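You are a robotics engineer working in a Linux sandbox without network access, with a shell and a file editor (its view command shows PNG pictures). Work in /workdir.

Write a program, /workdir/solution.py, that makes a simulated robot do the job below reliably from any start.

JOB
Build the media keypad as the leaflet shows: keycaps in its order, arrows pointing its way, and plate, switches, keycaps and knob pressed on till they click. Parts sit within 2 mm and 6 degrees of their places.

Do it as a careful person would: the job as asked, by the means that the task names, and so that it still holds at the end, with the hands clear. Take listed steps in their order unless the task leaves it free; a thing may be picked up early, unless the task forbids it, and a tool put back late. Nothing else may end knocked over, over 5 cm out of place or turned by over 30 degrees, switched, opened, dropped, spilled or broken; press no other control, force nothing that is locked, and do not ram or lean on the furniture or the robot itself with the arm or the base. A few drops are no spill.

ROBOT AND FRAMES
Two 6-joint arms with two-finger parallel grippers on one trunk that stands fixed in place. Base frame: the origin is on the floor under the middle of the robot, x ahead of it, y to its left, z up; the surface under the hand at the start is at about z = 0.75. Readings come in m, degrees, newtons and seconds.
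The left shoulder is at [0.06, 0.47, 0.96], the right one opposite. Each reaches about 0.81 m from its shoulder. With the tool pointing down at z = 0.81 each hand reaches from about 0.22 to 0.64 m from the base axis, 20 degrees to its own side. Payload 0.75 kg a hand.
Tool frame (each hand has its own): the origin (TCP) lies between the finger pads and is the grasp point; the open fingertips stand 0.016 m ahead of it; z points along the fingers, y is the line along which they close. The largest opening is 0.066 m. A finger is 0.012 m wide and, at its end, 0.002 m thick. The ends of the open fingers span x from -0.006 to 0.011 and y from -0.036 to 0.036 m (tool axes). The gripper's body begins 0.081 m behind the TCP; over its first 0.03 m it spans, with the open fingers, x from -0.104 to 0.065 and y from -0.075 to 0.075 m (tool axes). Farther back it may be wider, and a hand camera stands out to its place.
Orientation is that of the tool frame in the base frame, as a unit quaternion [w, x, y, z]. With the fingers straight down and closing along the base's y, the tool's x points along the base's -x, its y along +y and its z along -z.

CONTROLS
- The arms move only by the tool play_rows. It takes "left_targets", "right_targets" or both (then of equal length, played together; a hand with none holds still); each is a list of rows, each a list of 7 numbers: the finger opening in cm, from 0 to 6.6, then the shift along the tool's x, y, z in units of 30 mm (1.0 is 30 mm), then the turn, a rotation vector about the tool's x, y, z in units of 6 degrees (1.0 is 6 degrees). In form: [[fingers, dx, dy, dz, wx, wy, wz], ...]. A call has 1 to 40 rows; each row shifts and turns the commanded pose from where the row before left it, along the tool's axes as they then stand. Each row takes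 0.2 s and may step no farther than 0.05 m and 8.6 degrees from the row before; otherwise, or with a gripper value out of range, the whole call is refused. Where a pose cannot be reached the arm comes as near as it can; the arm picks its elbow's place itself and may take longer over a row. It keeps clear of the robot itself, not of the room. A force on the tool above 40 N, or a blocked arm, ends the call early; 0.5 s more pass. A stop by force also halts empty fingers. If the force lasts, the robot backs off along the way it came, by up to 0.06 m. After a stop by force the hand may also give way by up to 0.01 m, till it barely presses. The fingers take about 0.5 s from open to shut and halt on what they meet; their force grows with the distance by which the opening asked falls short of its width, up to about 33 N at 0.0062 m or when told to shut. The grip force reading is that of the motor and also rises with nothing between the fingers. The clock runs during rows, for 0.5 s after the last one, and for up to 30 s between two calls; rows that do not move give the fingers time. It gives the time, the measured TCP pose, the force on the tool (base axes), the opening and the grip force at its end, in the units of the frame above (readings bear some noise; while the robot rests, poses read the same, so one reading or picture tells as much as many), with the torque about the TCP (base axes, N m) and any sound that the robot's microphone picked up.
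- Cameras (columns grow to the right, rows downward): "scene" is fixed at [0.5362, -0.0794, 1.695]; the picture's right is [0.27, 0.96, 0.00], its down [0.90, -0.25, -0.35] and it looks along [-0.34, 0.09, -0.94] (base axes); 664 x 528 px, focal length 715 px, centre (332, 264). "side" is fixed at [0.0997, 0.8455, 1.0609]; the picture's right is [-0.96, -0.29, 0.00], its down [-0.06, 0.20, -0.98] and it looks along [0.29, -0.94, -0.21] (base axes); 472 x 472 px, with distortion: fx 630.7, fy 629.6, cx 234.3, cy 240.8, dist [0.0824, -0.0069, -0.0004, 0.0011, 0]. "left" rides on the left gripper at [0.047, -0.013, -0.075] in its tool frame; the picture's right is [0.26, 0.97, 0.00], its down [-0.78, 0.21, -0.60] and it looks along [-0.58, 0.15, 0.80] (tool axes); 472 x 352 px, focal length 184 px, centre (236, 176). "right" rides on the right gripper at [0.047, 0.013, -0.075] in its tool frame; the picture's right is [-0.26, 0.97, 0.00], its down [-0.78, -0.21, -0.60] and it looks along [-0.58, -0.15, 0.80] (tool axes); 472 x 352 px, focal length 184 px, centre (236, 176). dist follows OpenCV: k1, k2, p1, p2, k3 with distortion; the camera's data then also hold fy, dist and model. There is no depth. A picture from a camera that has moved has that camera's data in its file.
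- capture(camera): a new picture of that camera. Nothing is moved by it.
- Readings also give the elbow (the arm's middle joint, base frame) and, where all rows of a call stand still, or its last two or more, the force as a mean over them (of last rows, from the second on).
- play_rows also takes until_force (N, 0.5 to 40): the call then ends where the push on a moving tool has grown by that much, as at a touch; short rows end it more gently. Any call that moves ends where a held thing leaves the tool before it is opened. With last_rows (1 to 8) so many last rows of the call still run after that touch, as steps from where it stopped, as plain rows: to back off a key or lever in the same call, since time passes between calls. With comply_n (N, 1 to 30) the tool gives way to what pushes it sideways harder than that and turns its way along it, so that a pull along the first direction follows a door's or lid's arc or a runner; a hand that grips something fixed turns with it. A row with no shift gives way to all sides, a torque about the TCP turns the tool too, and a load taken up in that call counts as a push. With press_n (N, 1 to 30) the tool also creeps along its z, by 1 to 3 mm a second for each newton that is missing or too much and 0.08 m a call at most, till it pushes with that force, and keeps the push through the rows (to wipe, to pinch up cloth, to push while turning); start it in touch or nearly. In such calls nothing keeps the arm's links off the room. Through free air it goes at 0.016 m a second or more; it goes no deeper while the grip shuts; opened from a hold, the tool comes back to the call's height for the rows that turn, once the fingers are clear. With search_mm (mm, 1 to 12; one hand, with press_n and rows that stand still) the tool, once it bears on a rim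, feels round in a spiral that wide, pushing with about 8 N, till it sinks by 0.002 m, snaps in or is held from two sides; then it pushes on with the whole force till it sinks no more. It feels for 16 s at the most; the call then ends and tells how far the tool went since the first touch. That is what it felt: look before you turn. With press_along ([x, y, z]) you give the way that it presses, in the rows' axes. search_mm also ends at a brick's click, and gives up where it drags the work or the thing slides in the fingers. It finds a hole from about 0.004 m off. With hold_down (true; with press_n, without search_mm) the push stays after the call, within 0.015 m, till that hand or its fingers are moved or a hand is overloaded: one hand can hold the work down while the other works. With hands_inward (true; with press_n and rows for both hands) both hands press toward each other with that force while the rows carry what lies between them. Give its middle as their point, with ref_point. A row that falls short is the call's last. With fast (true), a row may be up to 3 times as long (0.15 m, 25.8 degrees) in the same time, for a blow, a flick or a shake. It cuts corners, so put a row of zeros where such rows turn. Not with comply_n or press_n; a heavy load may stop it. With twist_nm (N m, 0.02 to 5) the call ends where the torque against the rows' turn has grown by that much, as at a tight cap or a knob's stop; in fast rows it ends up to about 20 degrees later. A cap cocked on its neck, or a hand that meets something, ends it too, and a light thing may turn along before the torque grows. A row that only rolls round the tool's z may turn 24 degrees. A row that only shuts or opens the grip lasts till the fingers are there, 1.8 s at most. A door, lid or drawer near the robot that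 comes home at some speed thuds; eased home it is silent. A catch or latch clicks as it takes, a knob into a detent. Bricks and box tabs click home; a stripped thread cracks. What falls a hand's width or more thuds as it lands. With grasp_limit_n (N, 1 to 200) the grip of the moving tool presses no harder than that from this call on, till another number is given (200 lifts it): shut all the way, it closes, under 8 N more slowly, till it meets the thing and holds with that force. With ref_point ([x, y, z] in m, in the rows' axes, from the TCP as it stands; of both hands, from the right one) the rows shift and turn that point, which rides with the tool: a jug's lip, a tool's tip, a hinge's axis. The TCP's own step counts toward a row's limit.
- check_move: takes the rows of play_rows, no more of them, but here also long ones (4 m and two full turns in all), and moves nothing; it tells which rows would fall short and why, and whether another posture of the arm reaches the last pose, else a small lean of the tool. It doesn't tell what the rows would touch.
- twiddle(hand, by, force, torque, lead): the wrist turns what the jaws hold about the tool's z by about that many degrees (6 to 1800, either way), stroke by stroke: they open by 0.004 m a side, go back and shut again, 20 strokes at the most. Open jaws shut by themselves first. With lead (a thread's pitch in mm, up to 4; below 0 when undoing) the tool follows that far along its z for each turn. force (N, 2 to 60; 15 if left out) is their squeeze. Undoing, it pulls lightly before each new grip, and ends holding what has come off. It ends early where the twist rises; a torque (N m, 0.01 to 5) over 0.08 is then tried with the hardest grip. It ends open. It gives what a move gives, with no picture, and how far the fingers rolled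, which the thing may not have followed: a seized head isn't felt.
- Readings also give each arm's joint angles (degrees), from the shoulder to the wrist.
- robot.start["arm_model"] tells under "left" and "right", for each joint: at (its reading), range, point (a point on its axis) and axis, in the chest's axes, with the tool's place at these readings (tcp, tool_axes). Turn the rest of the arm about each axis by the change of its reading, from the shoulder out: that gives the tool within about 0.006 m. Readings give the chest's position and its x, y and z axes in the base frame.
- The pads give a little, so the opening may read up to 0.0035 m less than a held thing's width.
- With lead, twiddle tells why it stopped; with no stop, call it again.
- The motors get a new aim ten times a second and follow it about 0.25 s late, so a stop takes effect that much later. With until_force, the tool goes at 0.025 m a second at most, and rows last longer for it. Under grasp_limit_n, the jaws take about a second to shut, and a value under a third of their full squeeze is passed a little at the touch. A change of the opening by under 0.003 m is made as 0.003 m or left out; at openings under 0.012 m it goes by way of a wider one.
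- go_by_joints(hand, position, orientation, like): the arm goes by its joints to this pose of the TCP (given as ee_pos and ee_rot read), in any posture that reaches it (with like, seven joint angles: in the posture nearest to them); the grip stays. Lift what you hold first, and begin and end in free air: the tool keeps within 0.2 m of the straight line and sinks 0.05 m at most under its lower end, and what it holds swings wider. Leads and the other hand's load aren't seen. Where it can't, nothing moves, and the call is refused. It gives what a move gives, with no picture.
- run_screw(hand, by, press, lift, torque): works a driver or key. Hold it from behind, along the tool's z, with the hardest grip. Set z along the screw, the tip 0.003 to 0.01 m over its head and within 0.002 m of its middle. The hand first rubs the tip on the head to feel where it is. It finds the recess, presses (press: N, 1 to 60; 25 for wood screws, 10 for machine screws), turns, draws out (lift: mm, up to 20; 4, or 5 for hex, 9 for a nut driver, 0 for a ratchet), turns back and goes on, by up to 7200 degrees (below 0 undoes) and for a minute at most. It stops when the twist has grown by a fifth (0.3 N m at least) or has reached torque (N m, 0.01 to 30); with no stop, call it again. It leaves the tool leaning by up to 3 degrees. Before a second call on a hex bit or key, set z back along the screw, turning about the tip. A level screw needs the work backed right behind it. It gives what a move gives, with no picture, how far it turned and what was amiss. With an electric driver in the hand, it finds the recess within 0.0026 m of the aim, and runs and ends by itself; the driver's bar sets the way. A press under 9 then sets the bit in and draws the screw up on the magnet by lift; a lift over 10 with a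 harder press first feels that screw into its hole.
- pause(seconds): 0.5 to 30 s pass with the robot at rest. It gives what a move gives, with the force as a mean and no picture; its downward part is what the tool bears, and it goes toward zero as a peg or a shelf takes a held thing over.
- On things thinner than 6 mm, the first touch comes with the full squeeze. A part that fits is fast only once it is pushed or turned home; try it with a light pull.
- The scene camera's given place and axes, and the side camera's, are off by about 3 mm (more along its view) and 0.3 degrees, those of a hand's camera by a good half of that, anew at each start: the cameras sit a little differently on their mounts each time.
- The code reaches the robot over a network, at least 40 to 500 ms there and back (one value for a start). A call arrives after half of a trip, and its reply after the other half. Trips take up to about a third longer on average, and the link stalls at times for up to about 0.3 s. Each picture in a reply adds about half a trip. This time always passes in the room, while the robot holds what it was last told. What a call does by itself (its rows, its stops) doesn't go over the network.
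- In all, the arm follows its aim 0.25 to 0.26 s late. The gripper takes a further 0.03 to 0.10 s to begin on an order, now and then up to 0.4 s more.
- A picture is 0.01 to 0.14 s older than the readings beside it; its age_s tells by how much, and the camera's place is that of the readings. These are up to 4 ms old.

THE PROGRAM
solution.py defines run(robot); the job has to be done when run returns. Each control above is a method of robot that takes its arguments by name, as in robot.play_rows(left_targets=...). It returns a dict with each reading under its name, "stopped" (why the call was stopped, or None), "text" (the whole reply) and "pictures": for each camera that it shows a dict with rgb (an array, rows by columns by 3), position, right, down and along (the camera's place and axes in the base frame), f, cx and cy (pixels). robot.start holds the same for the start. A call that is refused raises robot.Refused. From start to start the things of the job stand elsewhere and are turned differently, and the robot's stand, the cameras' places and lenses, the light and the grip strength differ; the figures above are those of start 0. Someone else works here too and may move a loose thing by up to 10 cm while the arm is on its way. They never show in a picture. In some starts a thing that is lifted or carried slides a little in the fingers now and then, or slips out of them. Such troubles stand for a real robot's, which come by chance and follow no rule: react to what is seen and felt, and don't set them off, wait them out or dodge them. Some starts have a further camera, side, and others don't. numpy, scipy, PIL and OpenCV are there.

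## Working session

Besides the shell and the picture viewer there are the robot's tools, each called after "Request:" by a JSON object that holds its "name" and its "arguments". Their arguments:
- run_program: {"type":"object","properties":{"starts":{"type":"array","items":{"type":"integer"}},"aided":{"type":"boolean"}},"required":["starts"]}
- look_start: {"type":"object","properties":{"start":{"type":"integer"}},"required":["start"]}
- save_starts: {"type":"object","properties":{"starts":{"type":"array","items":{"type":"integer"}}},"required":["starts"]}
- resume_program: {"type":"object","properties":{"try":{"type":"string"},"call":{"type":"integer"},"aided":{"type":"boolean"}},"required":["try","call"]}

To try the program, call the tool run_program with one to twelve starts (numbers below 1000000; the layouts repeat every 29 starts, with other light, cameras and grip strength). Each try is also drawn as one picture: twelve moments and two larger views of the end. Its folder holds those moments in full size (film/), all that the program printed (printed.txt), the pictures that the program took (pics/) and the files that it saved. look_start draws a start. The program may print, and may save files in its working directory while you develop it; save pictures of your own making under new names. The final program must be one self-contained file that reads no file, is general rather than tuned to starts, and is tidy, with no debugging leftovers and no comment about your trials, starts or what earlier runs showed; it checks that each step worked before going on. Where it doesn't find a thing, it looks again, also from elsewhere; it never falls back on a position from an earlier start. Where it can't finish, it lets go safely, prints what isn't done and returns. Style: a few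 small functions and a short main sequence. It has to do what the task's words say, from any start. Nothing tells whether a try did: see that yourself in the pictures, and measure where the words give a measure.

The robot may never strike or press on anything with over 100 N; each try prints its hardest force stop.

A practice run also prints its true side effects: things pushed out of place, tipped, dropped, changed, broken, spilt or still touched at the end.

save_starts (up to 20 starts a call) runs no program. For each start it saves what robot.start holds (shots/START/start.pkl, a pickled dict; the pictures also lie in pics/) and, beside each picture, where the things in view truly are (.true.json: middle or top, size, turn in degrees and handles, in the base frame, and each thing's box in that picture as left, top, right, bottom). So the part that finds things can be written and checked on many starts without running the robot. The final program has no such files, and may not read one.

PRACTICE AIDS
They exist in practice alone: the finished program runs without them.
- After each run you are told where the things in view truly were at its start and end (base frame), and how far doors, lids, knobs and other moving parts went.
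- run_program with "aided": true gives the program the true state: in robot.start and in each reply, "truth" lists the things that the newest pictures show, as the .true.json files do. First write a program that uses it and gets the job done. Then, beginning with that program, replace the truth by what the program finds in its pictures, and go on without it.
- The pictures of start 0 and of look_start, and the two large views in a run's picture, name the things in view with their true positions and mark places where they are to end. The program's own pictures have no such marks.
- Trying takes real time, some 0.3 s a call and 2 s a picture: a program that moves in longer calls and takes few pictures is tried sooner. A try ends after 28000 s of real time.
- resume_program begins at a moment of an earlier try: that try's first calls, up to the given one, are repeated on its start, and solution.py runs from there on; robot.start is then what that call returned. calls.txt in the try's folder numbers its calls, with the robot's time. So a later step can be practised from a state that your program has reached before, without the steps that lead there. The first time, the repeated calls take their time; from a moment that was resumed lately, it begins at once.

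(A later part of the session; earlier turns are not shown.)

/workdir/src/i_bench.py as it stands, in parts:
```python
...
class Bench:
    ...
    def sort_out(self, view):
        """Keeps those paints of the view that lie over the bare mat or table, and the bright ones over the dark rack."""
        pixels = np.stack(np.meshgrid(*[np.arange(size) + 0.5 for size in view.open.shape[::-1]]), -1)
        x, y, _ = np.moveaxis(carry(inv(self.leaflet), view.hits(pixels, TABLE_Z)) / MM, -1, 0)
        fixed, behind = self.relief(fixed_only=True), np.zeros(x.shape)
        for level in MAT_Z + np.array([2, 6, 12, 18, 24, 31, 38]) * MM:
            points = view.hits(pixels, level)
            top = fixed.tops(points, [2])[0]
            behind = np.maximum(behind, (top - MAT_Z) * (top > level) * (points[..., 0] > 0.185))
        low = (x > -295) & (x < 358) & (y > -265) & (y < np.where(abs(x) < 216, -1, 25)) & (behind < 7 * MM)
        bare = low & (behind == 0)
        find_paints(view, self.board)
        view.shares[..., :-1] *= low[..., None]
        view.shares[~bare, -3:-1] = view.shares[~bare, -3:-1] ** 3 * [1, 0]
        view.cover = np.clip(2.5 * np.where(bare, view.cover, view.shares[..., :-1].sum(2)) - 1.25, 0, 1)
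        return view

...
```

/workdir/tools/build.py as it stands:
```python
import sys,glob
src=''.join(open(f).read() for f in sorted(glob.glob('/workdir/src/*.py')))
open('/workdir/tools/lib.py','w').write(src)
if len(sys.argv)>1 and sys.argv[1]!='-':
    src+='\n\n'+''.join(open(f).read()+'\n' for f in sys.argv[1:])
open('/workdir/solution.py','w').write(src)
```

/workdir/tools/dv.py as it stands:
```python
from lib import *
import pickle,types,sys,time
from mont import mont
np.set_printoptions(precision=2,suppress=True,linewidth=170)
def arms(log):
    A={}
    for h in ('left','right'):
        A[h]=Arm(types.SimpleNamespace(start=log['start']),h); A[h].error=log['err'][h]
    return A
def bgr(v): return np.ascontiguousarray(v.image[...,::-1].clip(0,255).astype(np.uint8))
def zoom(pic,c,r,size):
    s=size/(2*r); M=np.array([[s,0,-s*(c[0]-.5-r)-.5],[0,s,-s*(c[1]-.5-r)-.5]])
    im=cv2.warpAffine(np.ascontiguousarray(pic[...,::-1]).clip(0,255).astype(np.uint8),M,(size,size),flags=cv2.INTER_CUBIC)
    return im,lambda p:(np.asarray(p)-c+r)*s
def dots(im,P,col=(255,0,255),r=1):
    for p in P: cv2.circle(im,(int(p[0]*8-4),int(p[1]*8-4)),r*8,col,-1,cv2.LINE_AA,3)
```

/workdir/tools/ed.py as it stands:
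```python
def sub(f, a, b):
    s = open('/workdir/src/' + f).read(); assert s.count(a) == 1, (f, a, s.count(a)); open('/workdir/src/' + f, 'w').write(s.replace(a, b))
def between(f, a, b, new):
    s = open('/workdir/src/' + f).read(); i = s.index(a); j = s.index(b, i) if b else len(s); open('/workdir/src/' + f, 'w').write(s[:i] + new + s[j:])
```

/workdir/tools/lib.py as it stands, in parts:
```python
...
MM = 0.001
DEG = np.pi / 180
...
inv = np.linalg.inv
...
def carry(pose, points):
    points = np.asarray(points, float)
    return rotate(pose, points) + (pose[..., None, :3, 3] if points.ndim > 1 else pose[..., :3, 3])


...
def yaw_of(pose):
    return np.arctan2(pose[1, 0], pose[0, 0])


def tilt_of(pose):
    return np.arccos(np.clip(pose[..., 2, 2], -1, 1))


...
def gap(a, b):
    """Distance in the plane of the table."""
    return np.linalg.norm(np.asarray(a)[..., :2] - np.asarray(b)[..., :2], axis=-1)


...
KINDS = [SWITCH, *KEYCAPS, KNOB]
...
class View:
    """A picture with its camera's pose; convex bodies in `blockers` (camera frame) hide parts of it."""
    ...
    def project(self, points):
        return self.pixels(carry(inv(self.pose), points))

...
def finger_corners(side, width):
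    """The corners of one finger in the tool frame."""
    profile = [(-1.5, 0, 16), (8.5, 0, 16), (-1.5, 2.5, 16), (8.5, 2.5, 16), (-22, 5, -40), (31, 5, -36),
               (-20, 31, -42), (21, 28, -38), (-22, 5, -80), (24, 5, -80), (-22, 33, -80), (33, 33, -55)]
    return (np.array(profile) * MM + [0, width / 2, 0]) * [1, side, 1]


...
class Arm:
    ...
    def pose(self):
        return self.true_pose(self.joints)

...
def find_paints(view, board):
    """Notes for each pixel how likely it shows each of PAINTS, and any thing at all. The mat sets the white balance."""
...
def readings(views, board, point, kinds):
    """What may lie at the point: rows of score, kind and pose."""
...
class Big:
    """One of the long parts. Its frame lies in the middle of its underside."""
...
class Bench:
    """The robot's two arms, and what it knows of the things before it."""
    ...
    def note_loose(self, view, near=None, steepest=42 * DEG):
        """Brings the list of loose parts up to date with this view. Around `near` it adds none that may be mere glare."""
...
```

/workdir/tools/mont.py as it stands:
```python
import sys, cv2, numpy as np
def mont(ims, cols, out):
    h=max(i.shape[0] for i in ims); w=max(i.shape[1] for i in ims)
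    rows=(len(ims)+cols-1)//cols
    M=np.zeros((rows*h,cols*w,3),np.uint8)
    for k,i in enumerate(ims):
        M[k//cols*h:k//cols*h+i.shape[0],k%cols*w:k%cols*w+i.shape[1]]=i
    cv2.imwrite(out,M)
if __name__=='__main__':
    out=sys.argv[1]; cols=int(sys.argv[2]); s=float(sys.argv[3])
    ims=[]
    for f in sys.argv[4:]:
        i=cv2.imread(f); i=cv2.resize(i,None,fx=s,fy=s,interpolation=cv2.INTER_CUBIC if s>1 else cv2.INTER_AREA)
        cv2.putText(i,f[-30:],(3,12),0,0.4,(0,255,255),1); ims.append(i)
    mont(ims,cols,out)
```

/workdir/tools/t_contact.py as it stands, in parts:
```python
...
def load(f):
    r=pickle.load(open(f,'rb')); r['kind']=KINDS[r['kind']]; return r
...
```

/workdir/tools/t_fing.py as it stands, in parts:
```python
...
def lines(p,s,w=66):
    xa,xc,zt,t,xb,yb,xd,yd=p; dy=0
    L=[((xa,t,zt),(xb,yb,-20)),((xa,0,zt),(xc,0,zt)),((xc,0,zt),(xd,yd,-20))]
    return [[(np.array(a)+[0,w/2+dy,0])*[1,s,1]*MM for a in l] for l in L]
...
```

```bash
cd /workdir/tools; cat > t_edge4.py <<'E'
import sys,importlib,glob,pickle,numpy as np
L=importlib.import_module(sys.argv[1]); globals().update({k:v for k,v in vars(L).items() if not k.startswith('__')})
np.set_printoptions(precision=2,suppress=True,linewidth=170)
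for d in sorted(glob.glob('/workdir/runs/072_*'))[int(sys.argv[2])::2]:
    S=pickle.load(open(glob.glob(d+'/ck*.pkl')[0],'rb')); P=pickle.load(open(d+'/pics.pkl','rb')); sets,n=pickle.load(open(d+'/sets.pkl','rb'))
    b=Bench.__new__(Bench); b.board,b.leaflet=S['board'],S['leaflet']; parts=b.circuit,b.plate,b.keypad=[Big(**x) for x in S['parts']]; b.big=list(parts); b.arms=[]
    def view(i):
        tag,pic,C,T,w,*_=P[i]; return View(pic,C,[] if T is None else [carry(inv(C)@T,finger_corners(s,w)) for s in (-1,1)])
    truth=np.array([[.205,.303],[.209,-.053]]); b.loose=[]; seen=''; 
    for i in range(n,len(P)):
        b.note_loose(view(i),steepest=(70 if i==n else 42)*DEG)
        if i==n: first=list(b.loose); seen+=' scene:'+''.join('YN'[min([gap(t.point,p) for t in b.loose])>.013] for p in truth)
    edge=[t for t in b.loose if carry(inv(b.leaflet),t.point)[1]<-.25]
    seen+=' all:'+''.join('YN'[min([gap(t.point,p) for t in b.loose])>.013] for p in truth)+' false %d'%sum(min(gap(t.point,truth))>.013 for t in edge)
    out=[]
    for k,(p,idx) in enumerate(sets):
        real=min(gap(p,truth))<.01
        near=[t for t in b.loose if gap(t.point,p)<.013]; point=near[0].point if near and real else p+[.003,0,0]
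        V=[]; res='none'
        if not real and len(sys.argv)>3: continue
        for i in idx:
            b.loose,keep=[],b.loose; V.append(b.note_loose(view(i),point)); b.loose=keep
            if len(V)<2: continue
            found=readings(V,b.board,point,KINDS); score,kind,pose=max(found,key=lambda r:r[0],default=(0,None,None))
            if score<.3: res='-%.2f'%score; break
            rivals=[r for r,o,lie in found if o is not kind or lie[:3,2]@pose[:3,2]<.95 or abs(lie[2,3]-pose[2,3])>4*MM]
            if len(V)==4 or score>max(rivals,default=0)+.1: res='%s%d %.2f/%.2f v%d Y%d'%(kind.name[:2],tilt_of(pose)/DEG,score,max(rivals,default=0),len(V),yaw_of(pose)/DEG); break
        out.append(res)
    print(d[-3:],seen,'|',' | '.join(out),flush=True)
E
cp lib.py lib_old.py; (python3 t_edge4.py lib 0 > ../tmp/o1.txt & python3 t_edge4.py lib 1 > ../tmp/o2.txt; wait); cat ../tmp/o1.txt ../tmp/o2.txt
```

```text
Traceback (most recent call last):
  File "/workdir/tools/t_edge4.py", line 12, in <module>
    if i==n: first=list(b.loose); seen+=' scene:'+''.join('YN'[min([gap(t.point,p) for t in b.loose])>.013] for p in truth)
                                                  ~~~~~~~^^^^^^^^^^^^^^^^^^^^^^^^^^^^^^^^^^^^^^^^^^^^^^^^^^^^^^^^^^^^^^^^^^
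  File "/workdir/tools/t_edge4.py", line 12, in <genexpr>
    if i==n: first=list(b.loose); seen+=' scene:'+''.join('YN'[min([gap(t.point,p) for t in b.loose])>.013] for p in truth)
                                                          ~~~~^^^^^^^^^^^^^^^^^^^^^^^^^^^^^^^^^^^^^^^^^^^^^
TypeError: string indices must be integers, not 'numpy.bool'
Traceback (most recent call last):
  File "/workdir/tools/t_edge4.py", line 12, in <module>
    if i==n: first=list(b.loose); seen+=' scene:'+''.join('YN'[min([gap(t.point,p) for t in b.loose])>.013] for p in truth)
                                                  ~~~~~~~^^^^^^^^^^^^^^^^^^^^^^^^^^^^^^^^^^^^^^^^^^^^^^^^^^^^^^^^^^^^^^^^^^
  File "/workdir/tools/t_edge4.py", line 12, in <genexpr>
    if i==n: first=list(b.loose); seen+=' scene:'+''.join('YN'[min([gap(t.point,p) for t in b.loose])>.013] for p in truth)
                                                          ~~~~^^^^^^^^^^^^^^^^^^^^^^^^^^^^^^^^^^^^^^^^^^^^^
TypeError: string indices must be integers, not 'numpy.bool'
```

```bash
cd /workdir/tools; sed -i "s/'YN'\[min(\[gap(t.point,p) for t in b.loose\])>.013\]/'YN'[int(min([gap(t.point,p) for t in b.loose])>.013)]/g" t_edge4.py; (python3 t_edge4.py lib 0 > ../tmp/o1.txt & python3 t_edge4.py lib 1 > ../tmp/o2.txt; wait); cat ../tmp/o1.txt ../tmp/o2.txt
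python3 - <<'E'
from dv import *
import glob
ims=[]
for d in sorted(glob.glob('/workdir/runs/072_*')):
    P=pickle.load(open(d+'/pics.pkl','rb')); sets,n=pickle.load(open(d+'/sets.pkl','rb')); p,idx=sets[0]
    for i in [n]+idx:
        tag,pic,C,*_=P[i]; v=View(pic,C); dist=np.linalg.norm(C[:3,3]-p); ims.append(zoom(255*(pic['rgb']/255.)**.7,v.project(p),int(.035*v.focal/dist),150)[0])
mont(ims,10,'/workdir/tmp/a.png')
E
```

```text
t10  scene:YY all:YY false 0 | sw146 0.44/0.31 v2 Y65 | wh179 0.69/0.50 v3 Y170 | -0.19 | -0.20 | -0.23 | -0.21 | -0.24
155  scene:YY all:YY false 0 | -0.28 | wh179 0.72/0.53 v2 Y170 | -0.17 | -0.18 | -0.22 | -0.06 | -0.21
358  scene:YY all:YY false 0 | sw145 0.47/0.29 v4 Y64 | wh178 0.58/0.45 v2 Y-10 | -0.20 | -0.17 | -0.22 | -0.20 | -0.25
t68  scene:YY all:YY false 0 | sw145 0.41/0.29 v3 Y63 | wh179 0.42/0.31 v3 Y170 | -0.20 | -0.18 | -0.22 | -0.11 | -0.19
126  scene:YY all:YY false 0 | wh100 0.32/0.29 v4 Y149 | wh179 0.48/0.38 v2 Y-9 | -0.18 | -0.20 | -0.21 | -0.06 | -0.23
184  scene:YY all:YY false 0 | sw145 0.44/0.27 v2 Y65 | wh178 0.49/0.37 v4 Y-10 | -0.17 | -0.17 | -0.22 | -0.09 | -0.25
t39  scene:NY all:NY false 0 | wh99 0.35/0.34 v4 Y-132 | wh179 0.69/0.53 v2 Y-99 | -0.16 | -0.16 | -0.18 | -0.17 | -0.20
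t97  scene:NY all:NY false 0 | wh0 0.40/0.29 v2 Y62 | wh178 0.50/0.36 v3 Y169 | -0.18 | -0.14 | -0.18 | -0.10 | -0.05
```

View /workdir/tmp/a.png

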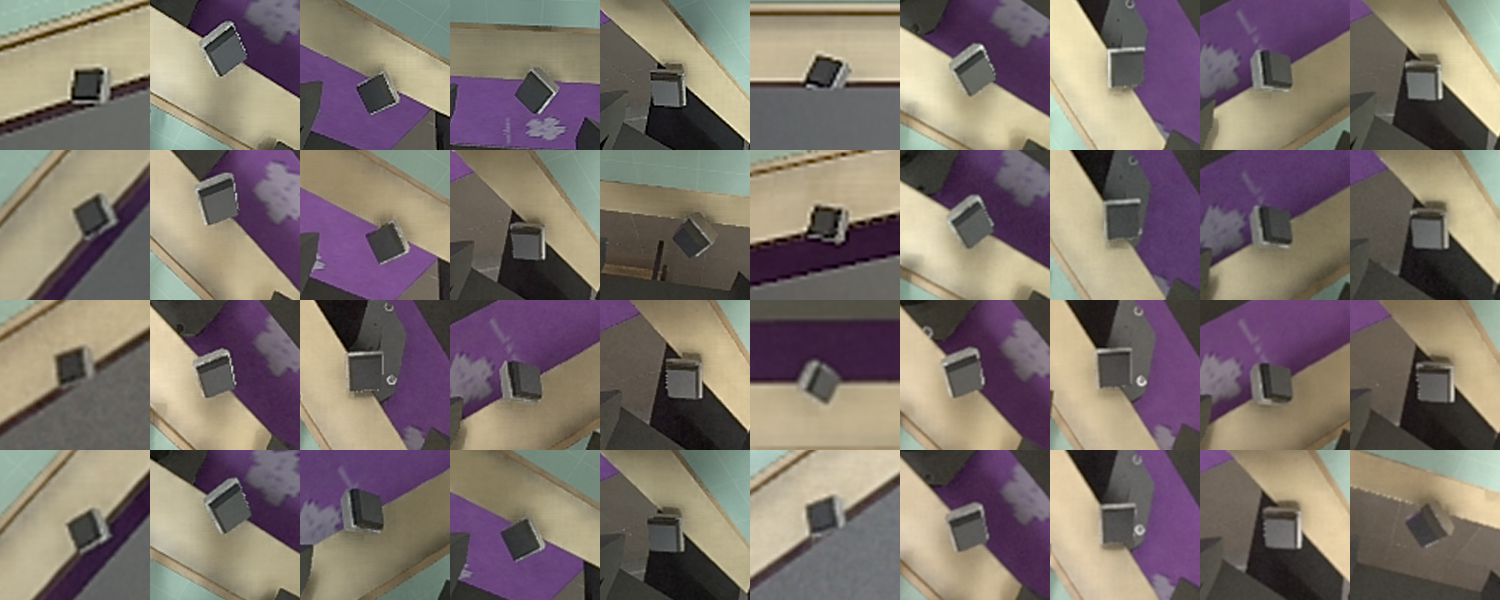

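```bash
cd /workdir/tools; python3 - <<'E'
from ed import *
between('i_bench.py','        low = (x > -295)','        return view\n\n    def note_loose','''        low = (x > -295) & (x < 385) & (y > -300) & (y < np.where(abs(x) < 216, -1, 25)) & (behind < 7 * MM)
        bare, past_edge = low & (behind == 0), np.maximum(x - 358, -267 - y)
        find_paints(view, self.board)
        floor = ((past_edge > 0) * view.open)[..., None]
        usual = cv2.blur(view.shares * floor, (61, 61)) / (cv2.blur(floor, (61, 61))[..., None] + 1e-6)
        view.shares = np.maximum(view.shares - floor * usual, 0)
        view.shares[..., :-1] *= low[..., None]
        view.shares[~bare, -3:-1] = view.shares[~bare, -3:-1] ** 3 * [1, 0]
        cover = np.where(bare & (past_edge < 0), view.cover, view.shares[..., :-1].sum(2) * (past_edge < 10))
        view.cover = np.clip(2.5 * cover - 1.25, 0, 1)
''')
E
python3 build.py -; (python3 t_edge4.py lib 0 > ../tmp/o1.txt & python3 t_edge4.py lib 1 > ../tmp/o2.txt; wait); cat ../tmp/o1.txt ../tmp/o2.txt; python3 t_edge2.py 068_start358 495 '[.207,.302,.757]' 0 51 83 84 85 86 | head -16
```

```text
t10  scene:YY all:YY false 0 | sw145 0.67/0.43 v2 Y65 | wh179 0.72/0.58 v2 Y170 | -0.19 | -0.16 | -0.28 | -0.21 | -0.25
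155  scene:YY all:YY false 0 | sw145 0.62/0.43 v2 Y63 | wh179 0.81/0.58 v2 Y170 | -0.17 | -0.14 | wh100 0.31/0.16 v2 Y179 | -0.17 | -0.27
358  scene:YY all:YY false 0 | sw145 0.61/0.47 v4 Y64 | wh178 0.73/0.54 v2 Y169 | -0.06 | -0.14 | -0.21 | -0.23 | -0.25
t68  scene:YY all:YY false 1 | sw145 0.58/0.42 v3 Y63 | wh178 0.66/0.43 v4 Y80 | -0.18 | -0.15 | -0.27 | -0.23 | -0.22
126  scene:YY all:YY false 1 | sw145 0.56/0.44 v2 Y65 | wh178 0.61/0.51 v2 Y169 | -0.09 | -0.16 | -0.26 | -0.12 | -0.26
184  scene:YY all:YY false 1 | sw145 0.60/0.44 v2 Y65 | wh178 0.65/0.54 v2 Y170 | -0.17 | -0.17 | -0.25 | -0.21 | -0.27
t39  scene:YY all:YY false 2 | sw145 0.55/0.48 v4 Y64 | wh179 0.80/0.60 v2 Y-10 | -0.18 | -0.14 | -0.27 | -0.18 | -0.26
t97  scene:YY all:YY false 0 | sw146 0.48/0.39 v4 Y65 | wh178 0.61/0.47 v2 Y80 | -0.06 | -0.17 | -0.19 | -0.11 | -0.06
leaflet frame [ -94.98 -269.3    -4.  ] board [ -94.98 -135.3    -4.  ]
0 scene [array([211., 300., 756.])]
51 scene [array([211., 300., 756.])]
83 inspect [array([207., 302., 756.])]
84 inspect [array([208., 302., 756.])]
85 inspect []
86 inspect []
2 switch 0.6 [206.7 301.1 757.8] 66 146 [134, 110]
2 switch 0.6 [206.7 301.1 757.8] 65 146 [132, 109]
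2 switch 0.42 [206.4 301.2 758.4] 67 145 [125, 107]
2 switch 0.4 [206.3 302.1 757. ] 151 0 [44, 100]
2 switch 0.6 [206.7 301.1 757.8] 66 146 [134, 110]
2 switch 0.6 [206.7 301.1 757.8] 65 146 [132, 109]
2 switch 0.42 [206.4 301.2 758.4] 67 145 [125, 107]
2 switch 0.39 [206.8 301.1 757.9] 65 146 [132, 108]
2 switch 0.2 [206.3 301.5 760. ] -40 126 [106, 98]
```

View /workdir/tmp/a.png

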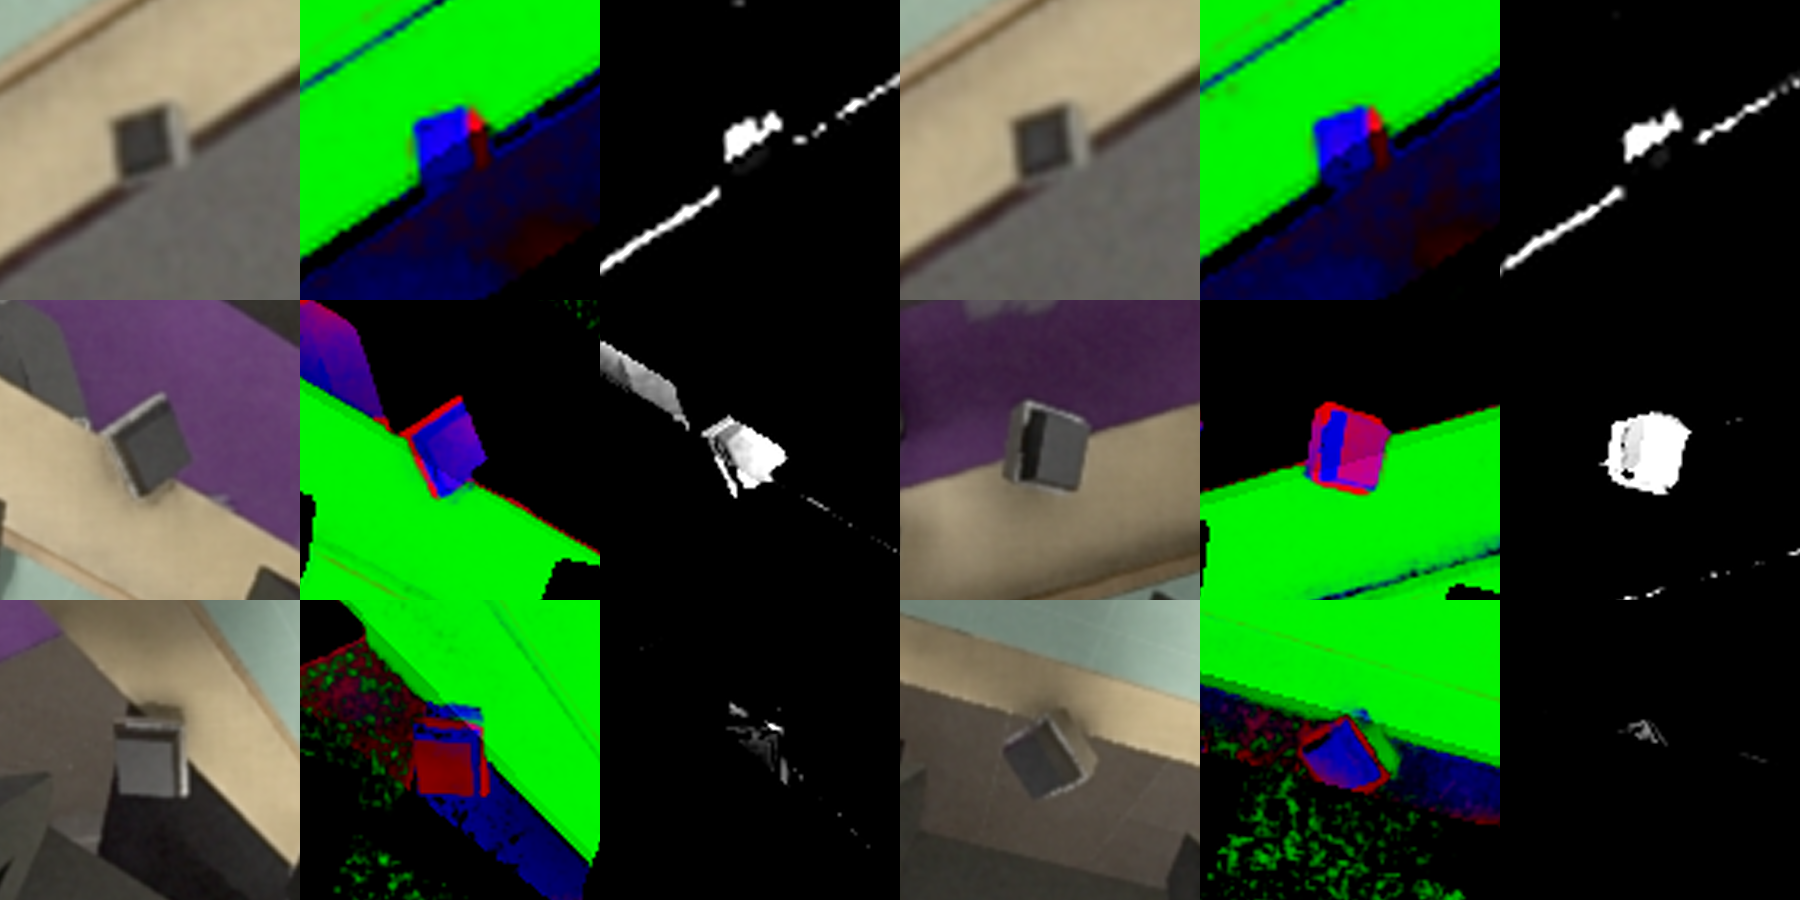

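```bash
cd /workdir/tools; sed -i 's/(past_edge < 10)/(past_edge < 4)/' ../src/i_bench.py; python3 build.py -; cat > t_false.py <<'E'
import sys,importlib,glob,pickle,numpy as np
L=importlib.import_module(sys.argv[1]); globals().update({k:v for k,v in vars(L).items() if not k.startswith('__')})
tot=np.zeros(4,int); lines=[]
for d in sorted(glob.glob('/workdir/runs/06[678]_*')+glob.glob('/workdir/runs/072_*')):
    ck=sorted(glob.glob(d+'/ck*.pkl'),key=lambda f:int(f.split('ck')[-1][:-4]))[0]
    S=pickle.load(open(ck,'rb')); P=pickle.load(open(d+'/pics.pkl','rb'))
    b=Bench.__new__(Bench); b.board,b.leaflet=S['board'],S['leaflet']; parts=b.circuit,b.plate,b.keypad=[Big(**x) for x in S['parts']]; b.big=list(parts)
    idx=[0]+[i for i,p in enumerate(P) if p[0] in('inspect','survey')and p[3] is not None][::4][:8]; row=''
    allt=np.array([t['centre'][:2] for p in P[:200] for t in p[5] or [] if t['name'] in('key switch','keycap','knurled knob')])
    for i in idx:
        tag,pic,C,T,w,*_=P[i]; b.loose=[]
        b.note_loose(View(pic,C,[] if T is None else [carry(inv(C)@T,finger_corners(s,w)) for s in (-1,1)]),steepest=(70 if T is None else 42)*DEG)
        n=0
        for t in b.loose:
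            x,y,_=carry(inv(b.leaflet),t.point)/MM
            n+=(y<-250 or x>340) and min(gap(t.point,allt))>.016
        tot[[0,1] if T is None else [2,3]]+=[1,n]; row+=str(n)
    if row.strip('0'): lines.append(d[-3:]+':'+row)
print(sys.argv[1],'scene pics, false; hand pics, false',tot,' '.join(lines))
E
(python3 t_false.py lib > ../tmp/o1.txt & python3 t_false.py lib_old > ../tmp/o2.txt; wait); cat ../tmp/o1.txt ../tmp/o2.txt;  (python3 t_edge4.py lib 0 r > ../tmp/o1.txt & python3 t_edge4.py lib 1 r > ../tmp/o2.txt; wait); cat ../tmp/o1.txt ../tmp/o2.txt
```

```text
lib scene pics, false; hand pics, false [ 44   0 268   2] 346:000000200
lib_old scene pics, false; hand pics, false [ 44   0 268   0] 
t10  scene:YY all:YY false 0 | sw145 0.67/0.43 v2 Y65 | wh179 0.72/0.58 v2 Y170
155  scene:YY all:YY false 0 | sw145 0.62/0.43 v2 Y63 | wh179 0.81/0.58 v2 Y170
358  scene:YY all:YY false 0 | sw145 0.61/0.47 v4 Y64 | wh178 0.73/0.54 v2 Y169
t68  scene:YY all:YY false 0 | sw145 0.58/0.42 v3 Y63 | wh178 0.66/0.43 v4 Y80
126  scene:YY all:YY false 0 | sw145 0.56/0.44 v2 Y65 | wh178 0.61/0.51 v2 Y169
184  scene:YY all:YY false 0 | sw145 0.59/0.48 v2 Y65 | wh178 0.65/0.54 v2 Y170
t39  scene:YY all:YY false 0 | sw145 0.55/0.47 v4 Y64 | wh179 0.80/0.60 v2 Y-10
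t97  scene:YY all:YY false 0 | sw146 0.48/0.39 v4 Y65 | wh178 0.61/0.47 v2 Y80
```

```bash
cd /workdir/tools; python3 - <<'E'
from ed import *
sub('i_bench.py','''"""Keeps those paints of the view that lie over the bare mat or table, and the bright ones over the dark rack."""''','''"""Keeps the paints over the bare mat or table, bright ones over the dark rack, and those that stand out from the floor."""''')
E
cd ..; python3 tools/build.py exp/trace.py; sed -n '/def sort_out/,/return view/p' src/i_bench.py
```

```text
    def sort_out(self, view):
        """Keeps the paints over the bare mat or table, bright ones over the dark rack, and those that stand out from the floor."""
        pixels = np.stack(np.meshgrid(*[np.arange(size) + 0.5 for size in view.open.shape[::-1]]), -1)
        x, y, _ = np.moveaxis(carry(inv(self.leaflet), view.hits(pixels, TABLE_Z)) / MM, -1, 0)
        fixed, behind = self.relief(fixed_only=True), np.zeros(x.shape)
        for level in MAT_Z + np.array([2, 6, 12, 18, 24, 31, 38]) * MM:
            points = view.hits(pixels, level)
            top = fixed.tops(points, [2])[0]
            behind = np.maximum(behind, (top - MAT_Z) * (top > level) * (points[..., 0] > 0.185))
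        low = (x > -295) & (x < 385) & (y > -300) & (y < np.where(abs(x) < 216, -1, 25)) & (behind < 7 * MM)
        bare, past_edge = low & (behind == 0), np.maximum(x - 358, -267 - y)
        find_paints(view, self.board)
        floor = ((past_edge > 0) * view.open)[..., None]
        usual = cv2.blur(view.shares * floor, (61, 61)) / (cv2.blur(floor, (61, 61))[..., None] + 1e-6)
        view.shares = np.maximum(view.shares - floor * usual, 0)
        view.shares[..., :-1] *= low[..., None]
        view.shares[~bare, -3:-1] = view.shares[~bare, -3:-1] ** 3 * [1, 0]
        cover = np.where(bare & (past_edge < 0), view.cover, view.shares[..., :-1].sum(2) * (past_edge < 4))
        view.cover = np.clip(2.5 * cover - 1.25, 0, 1)
        return view
```

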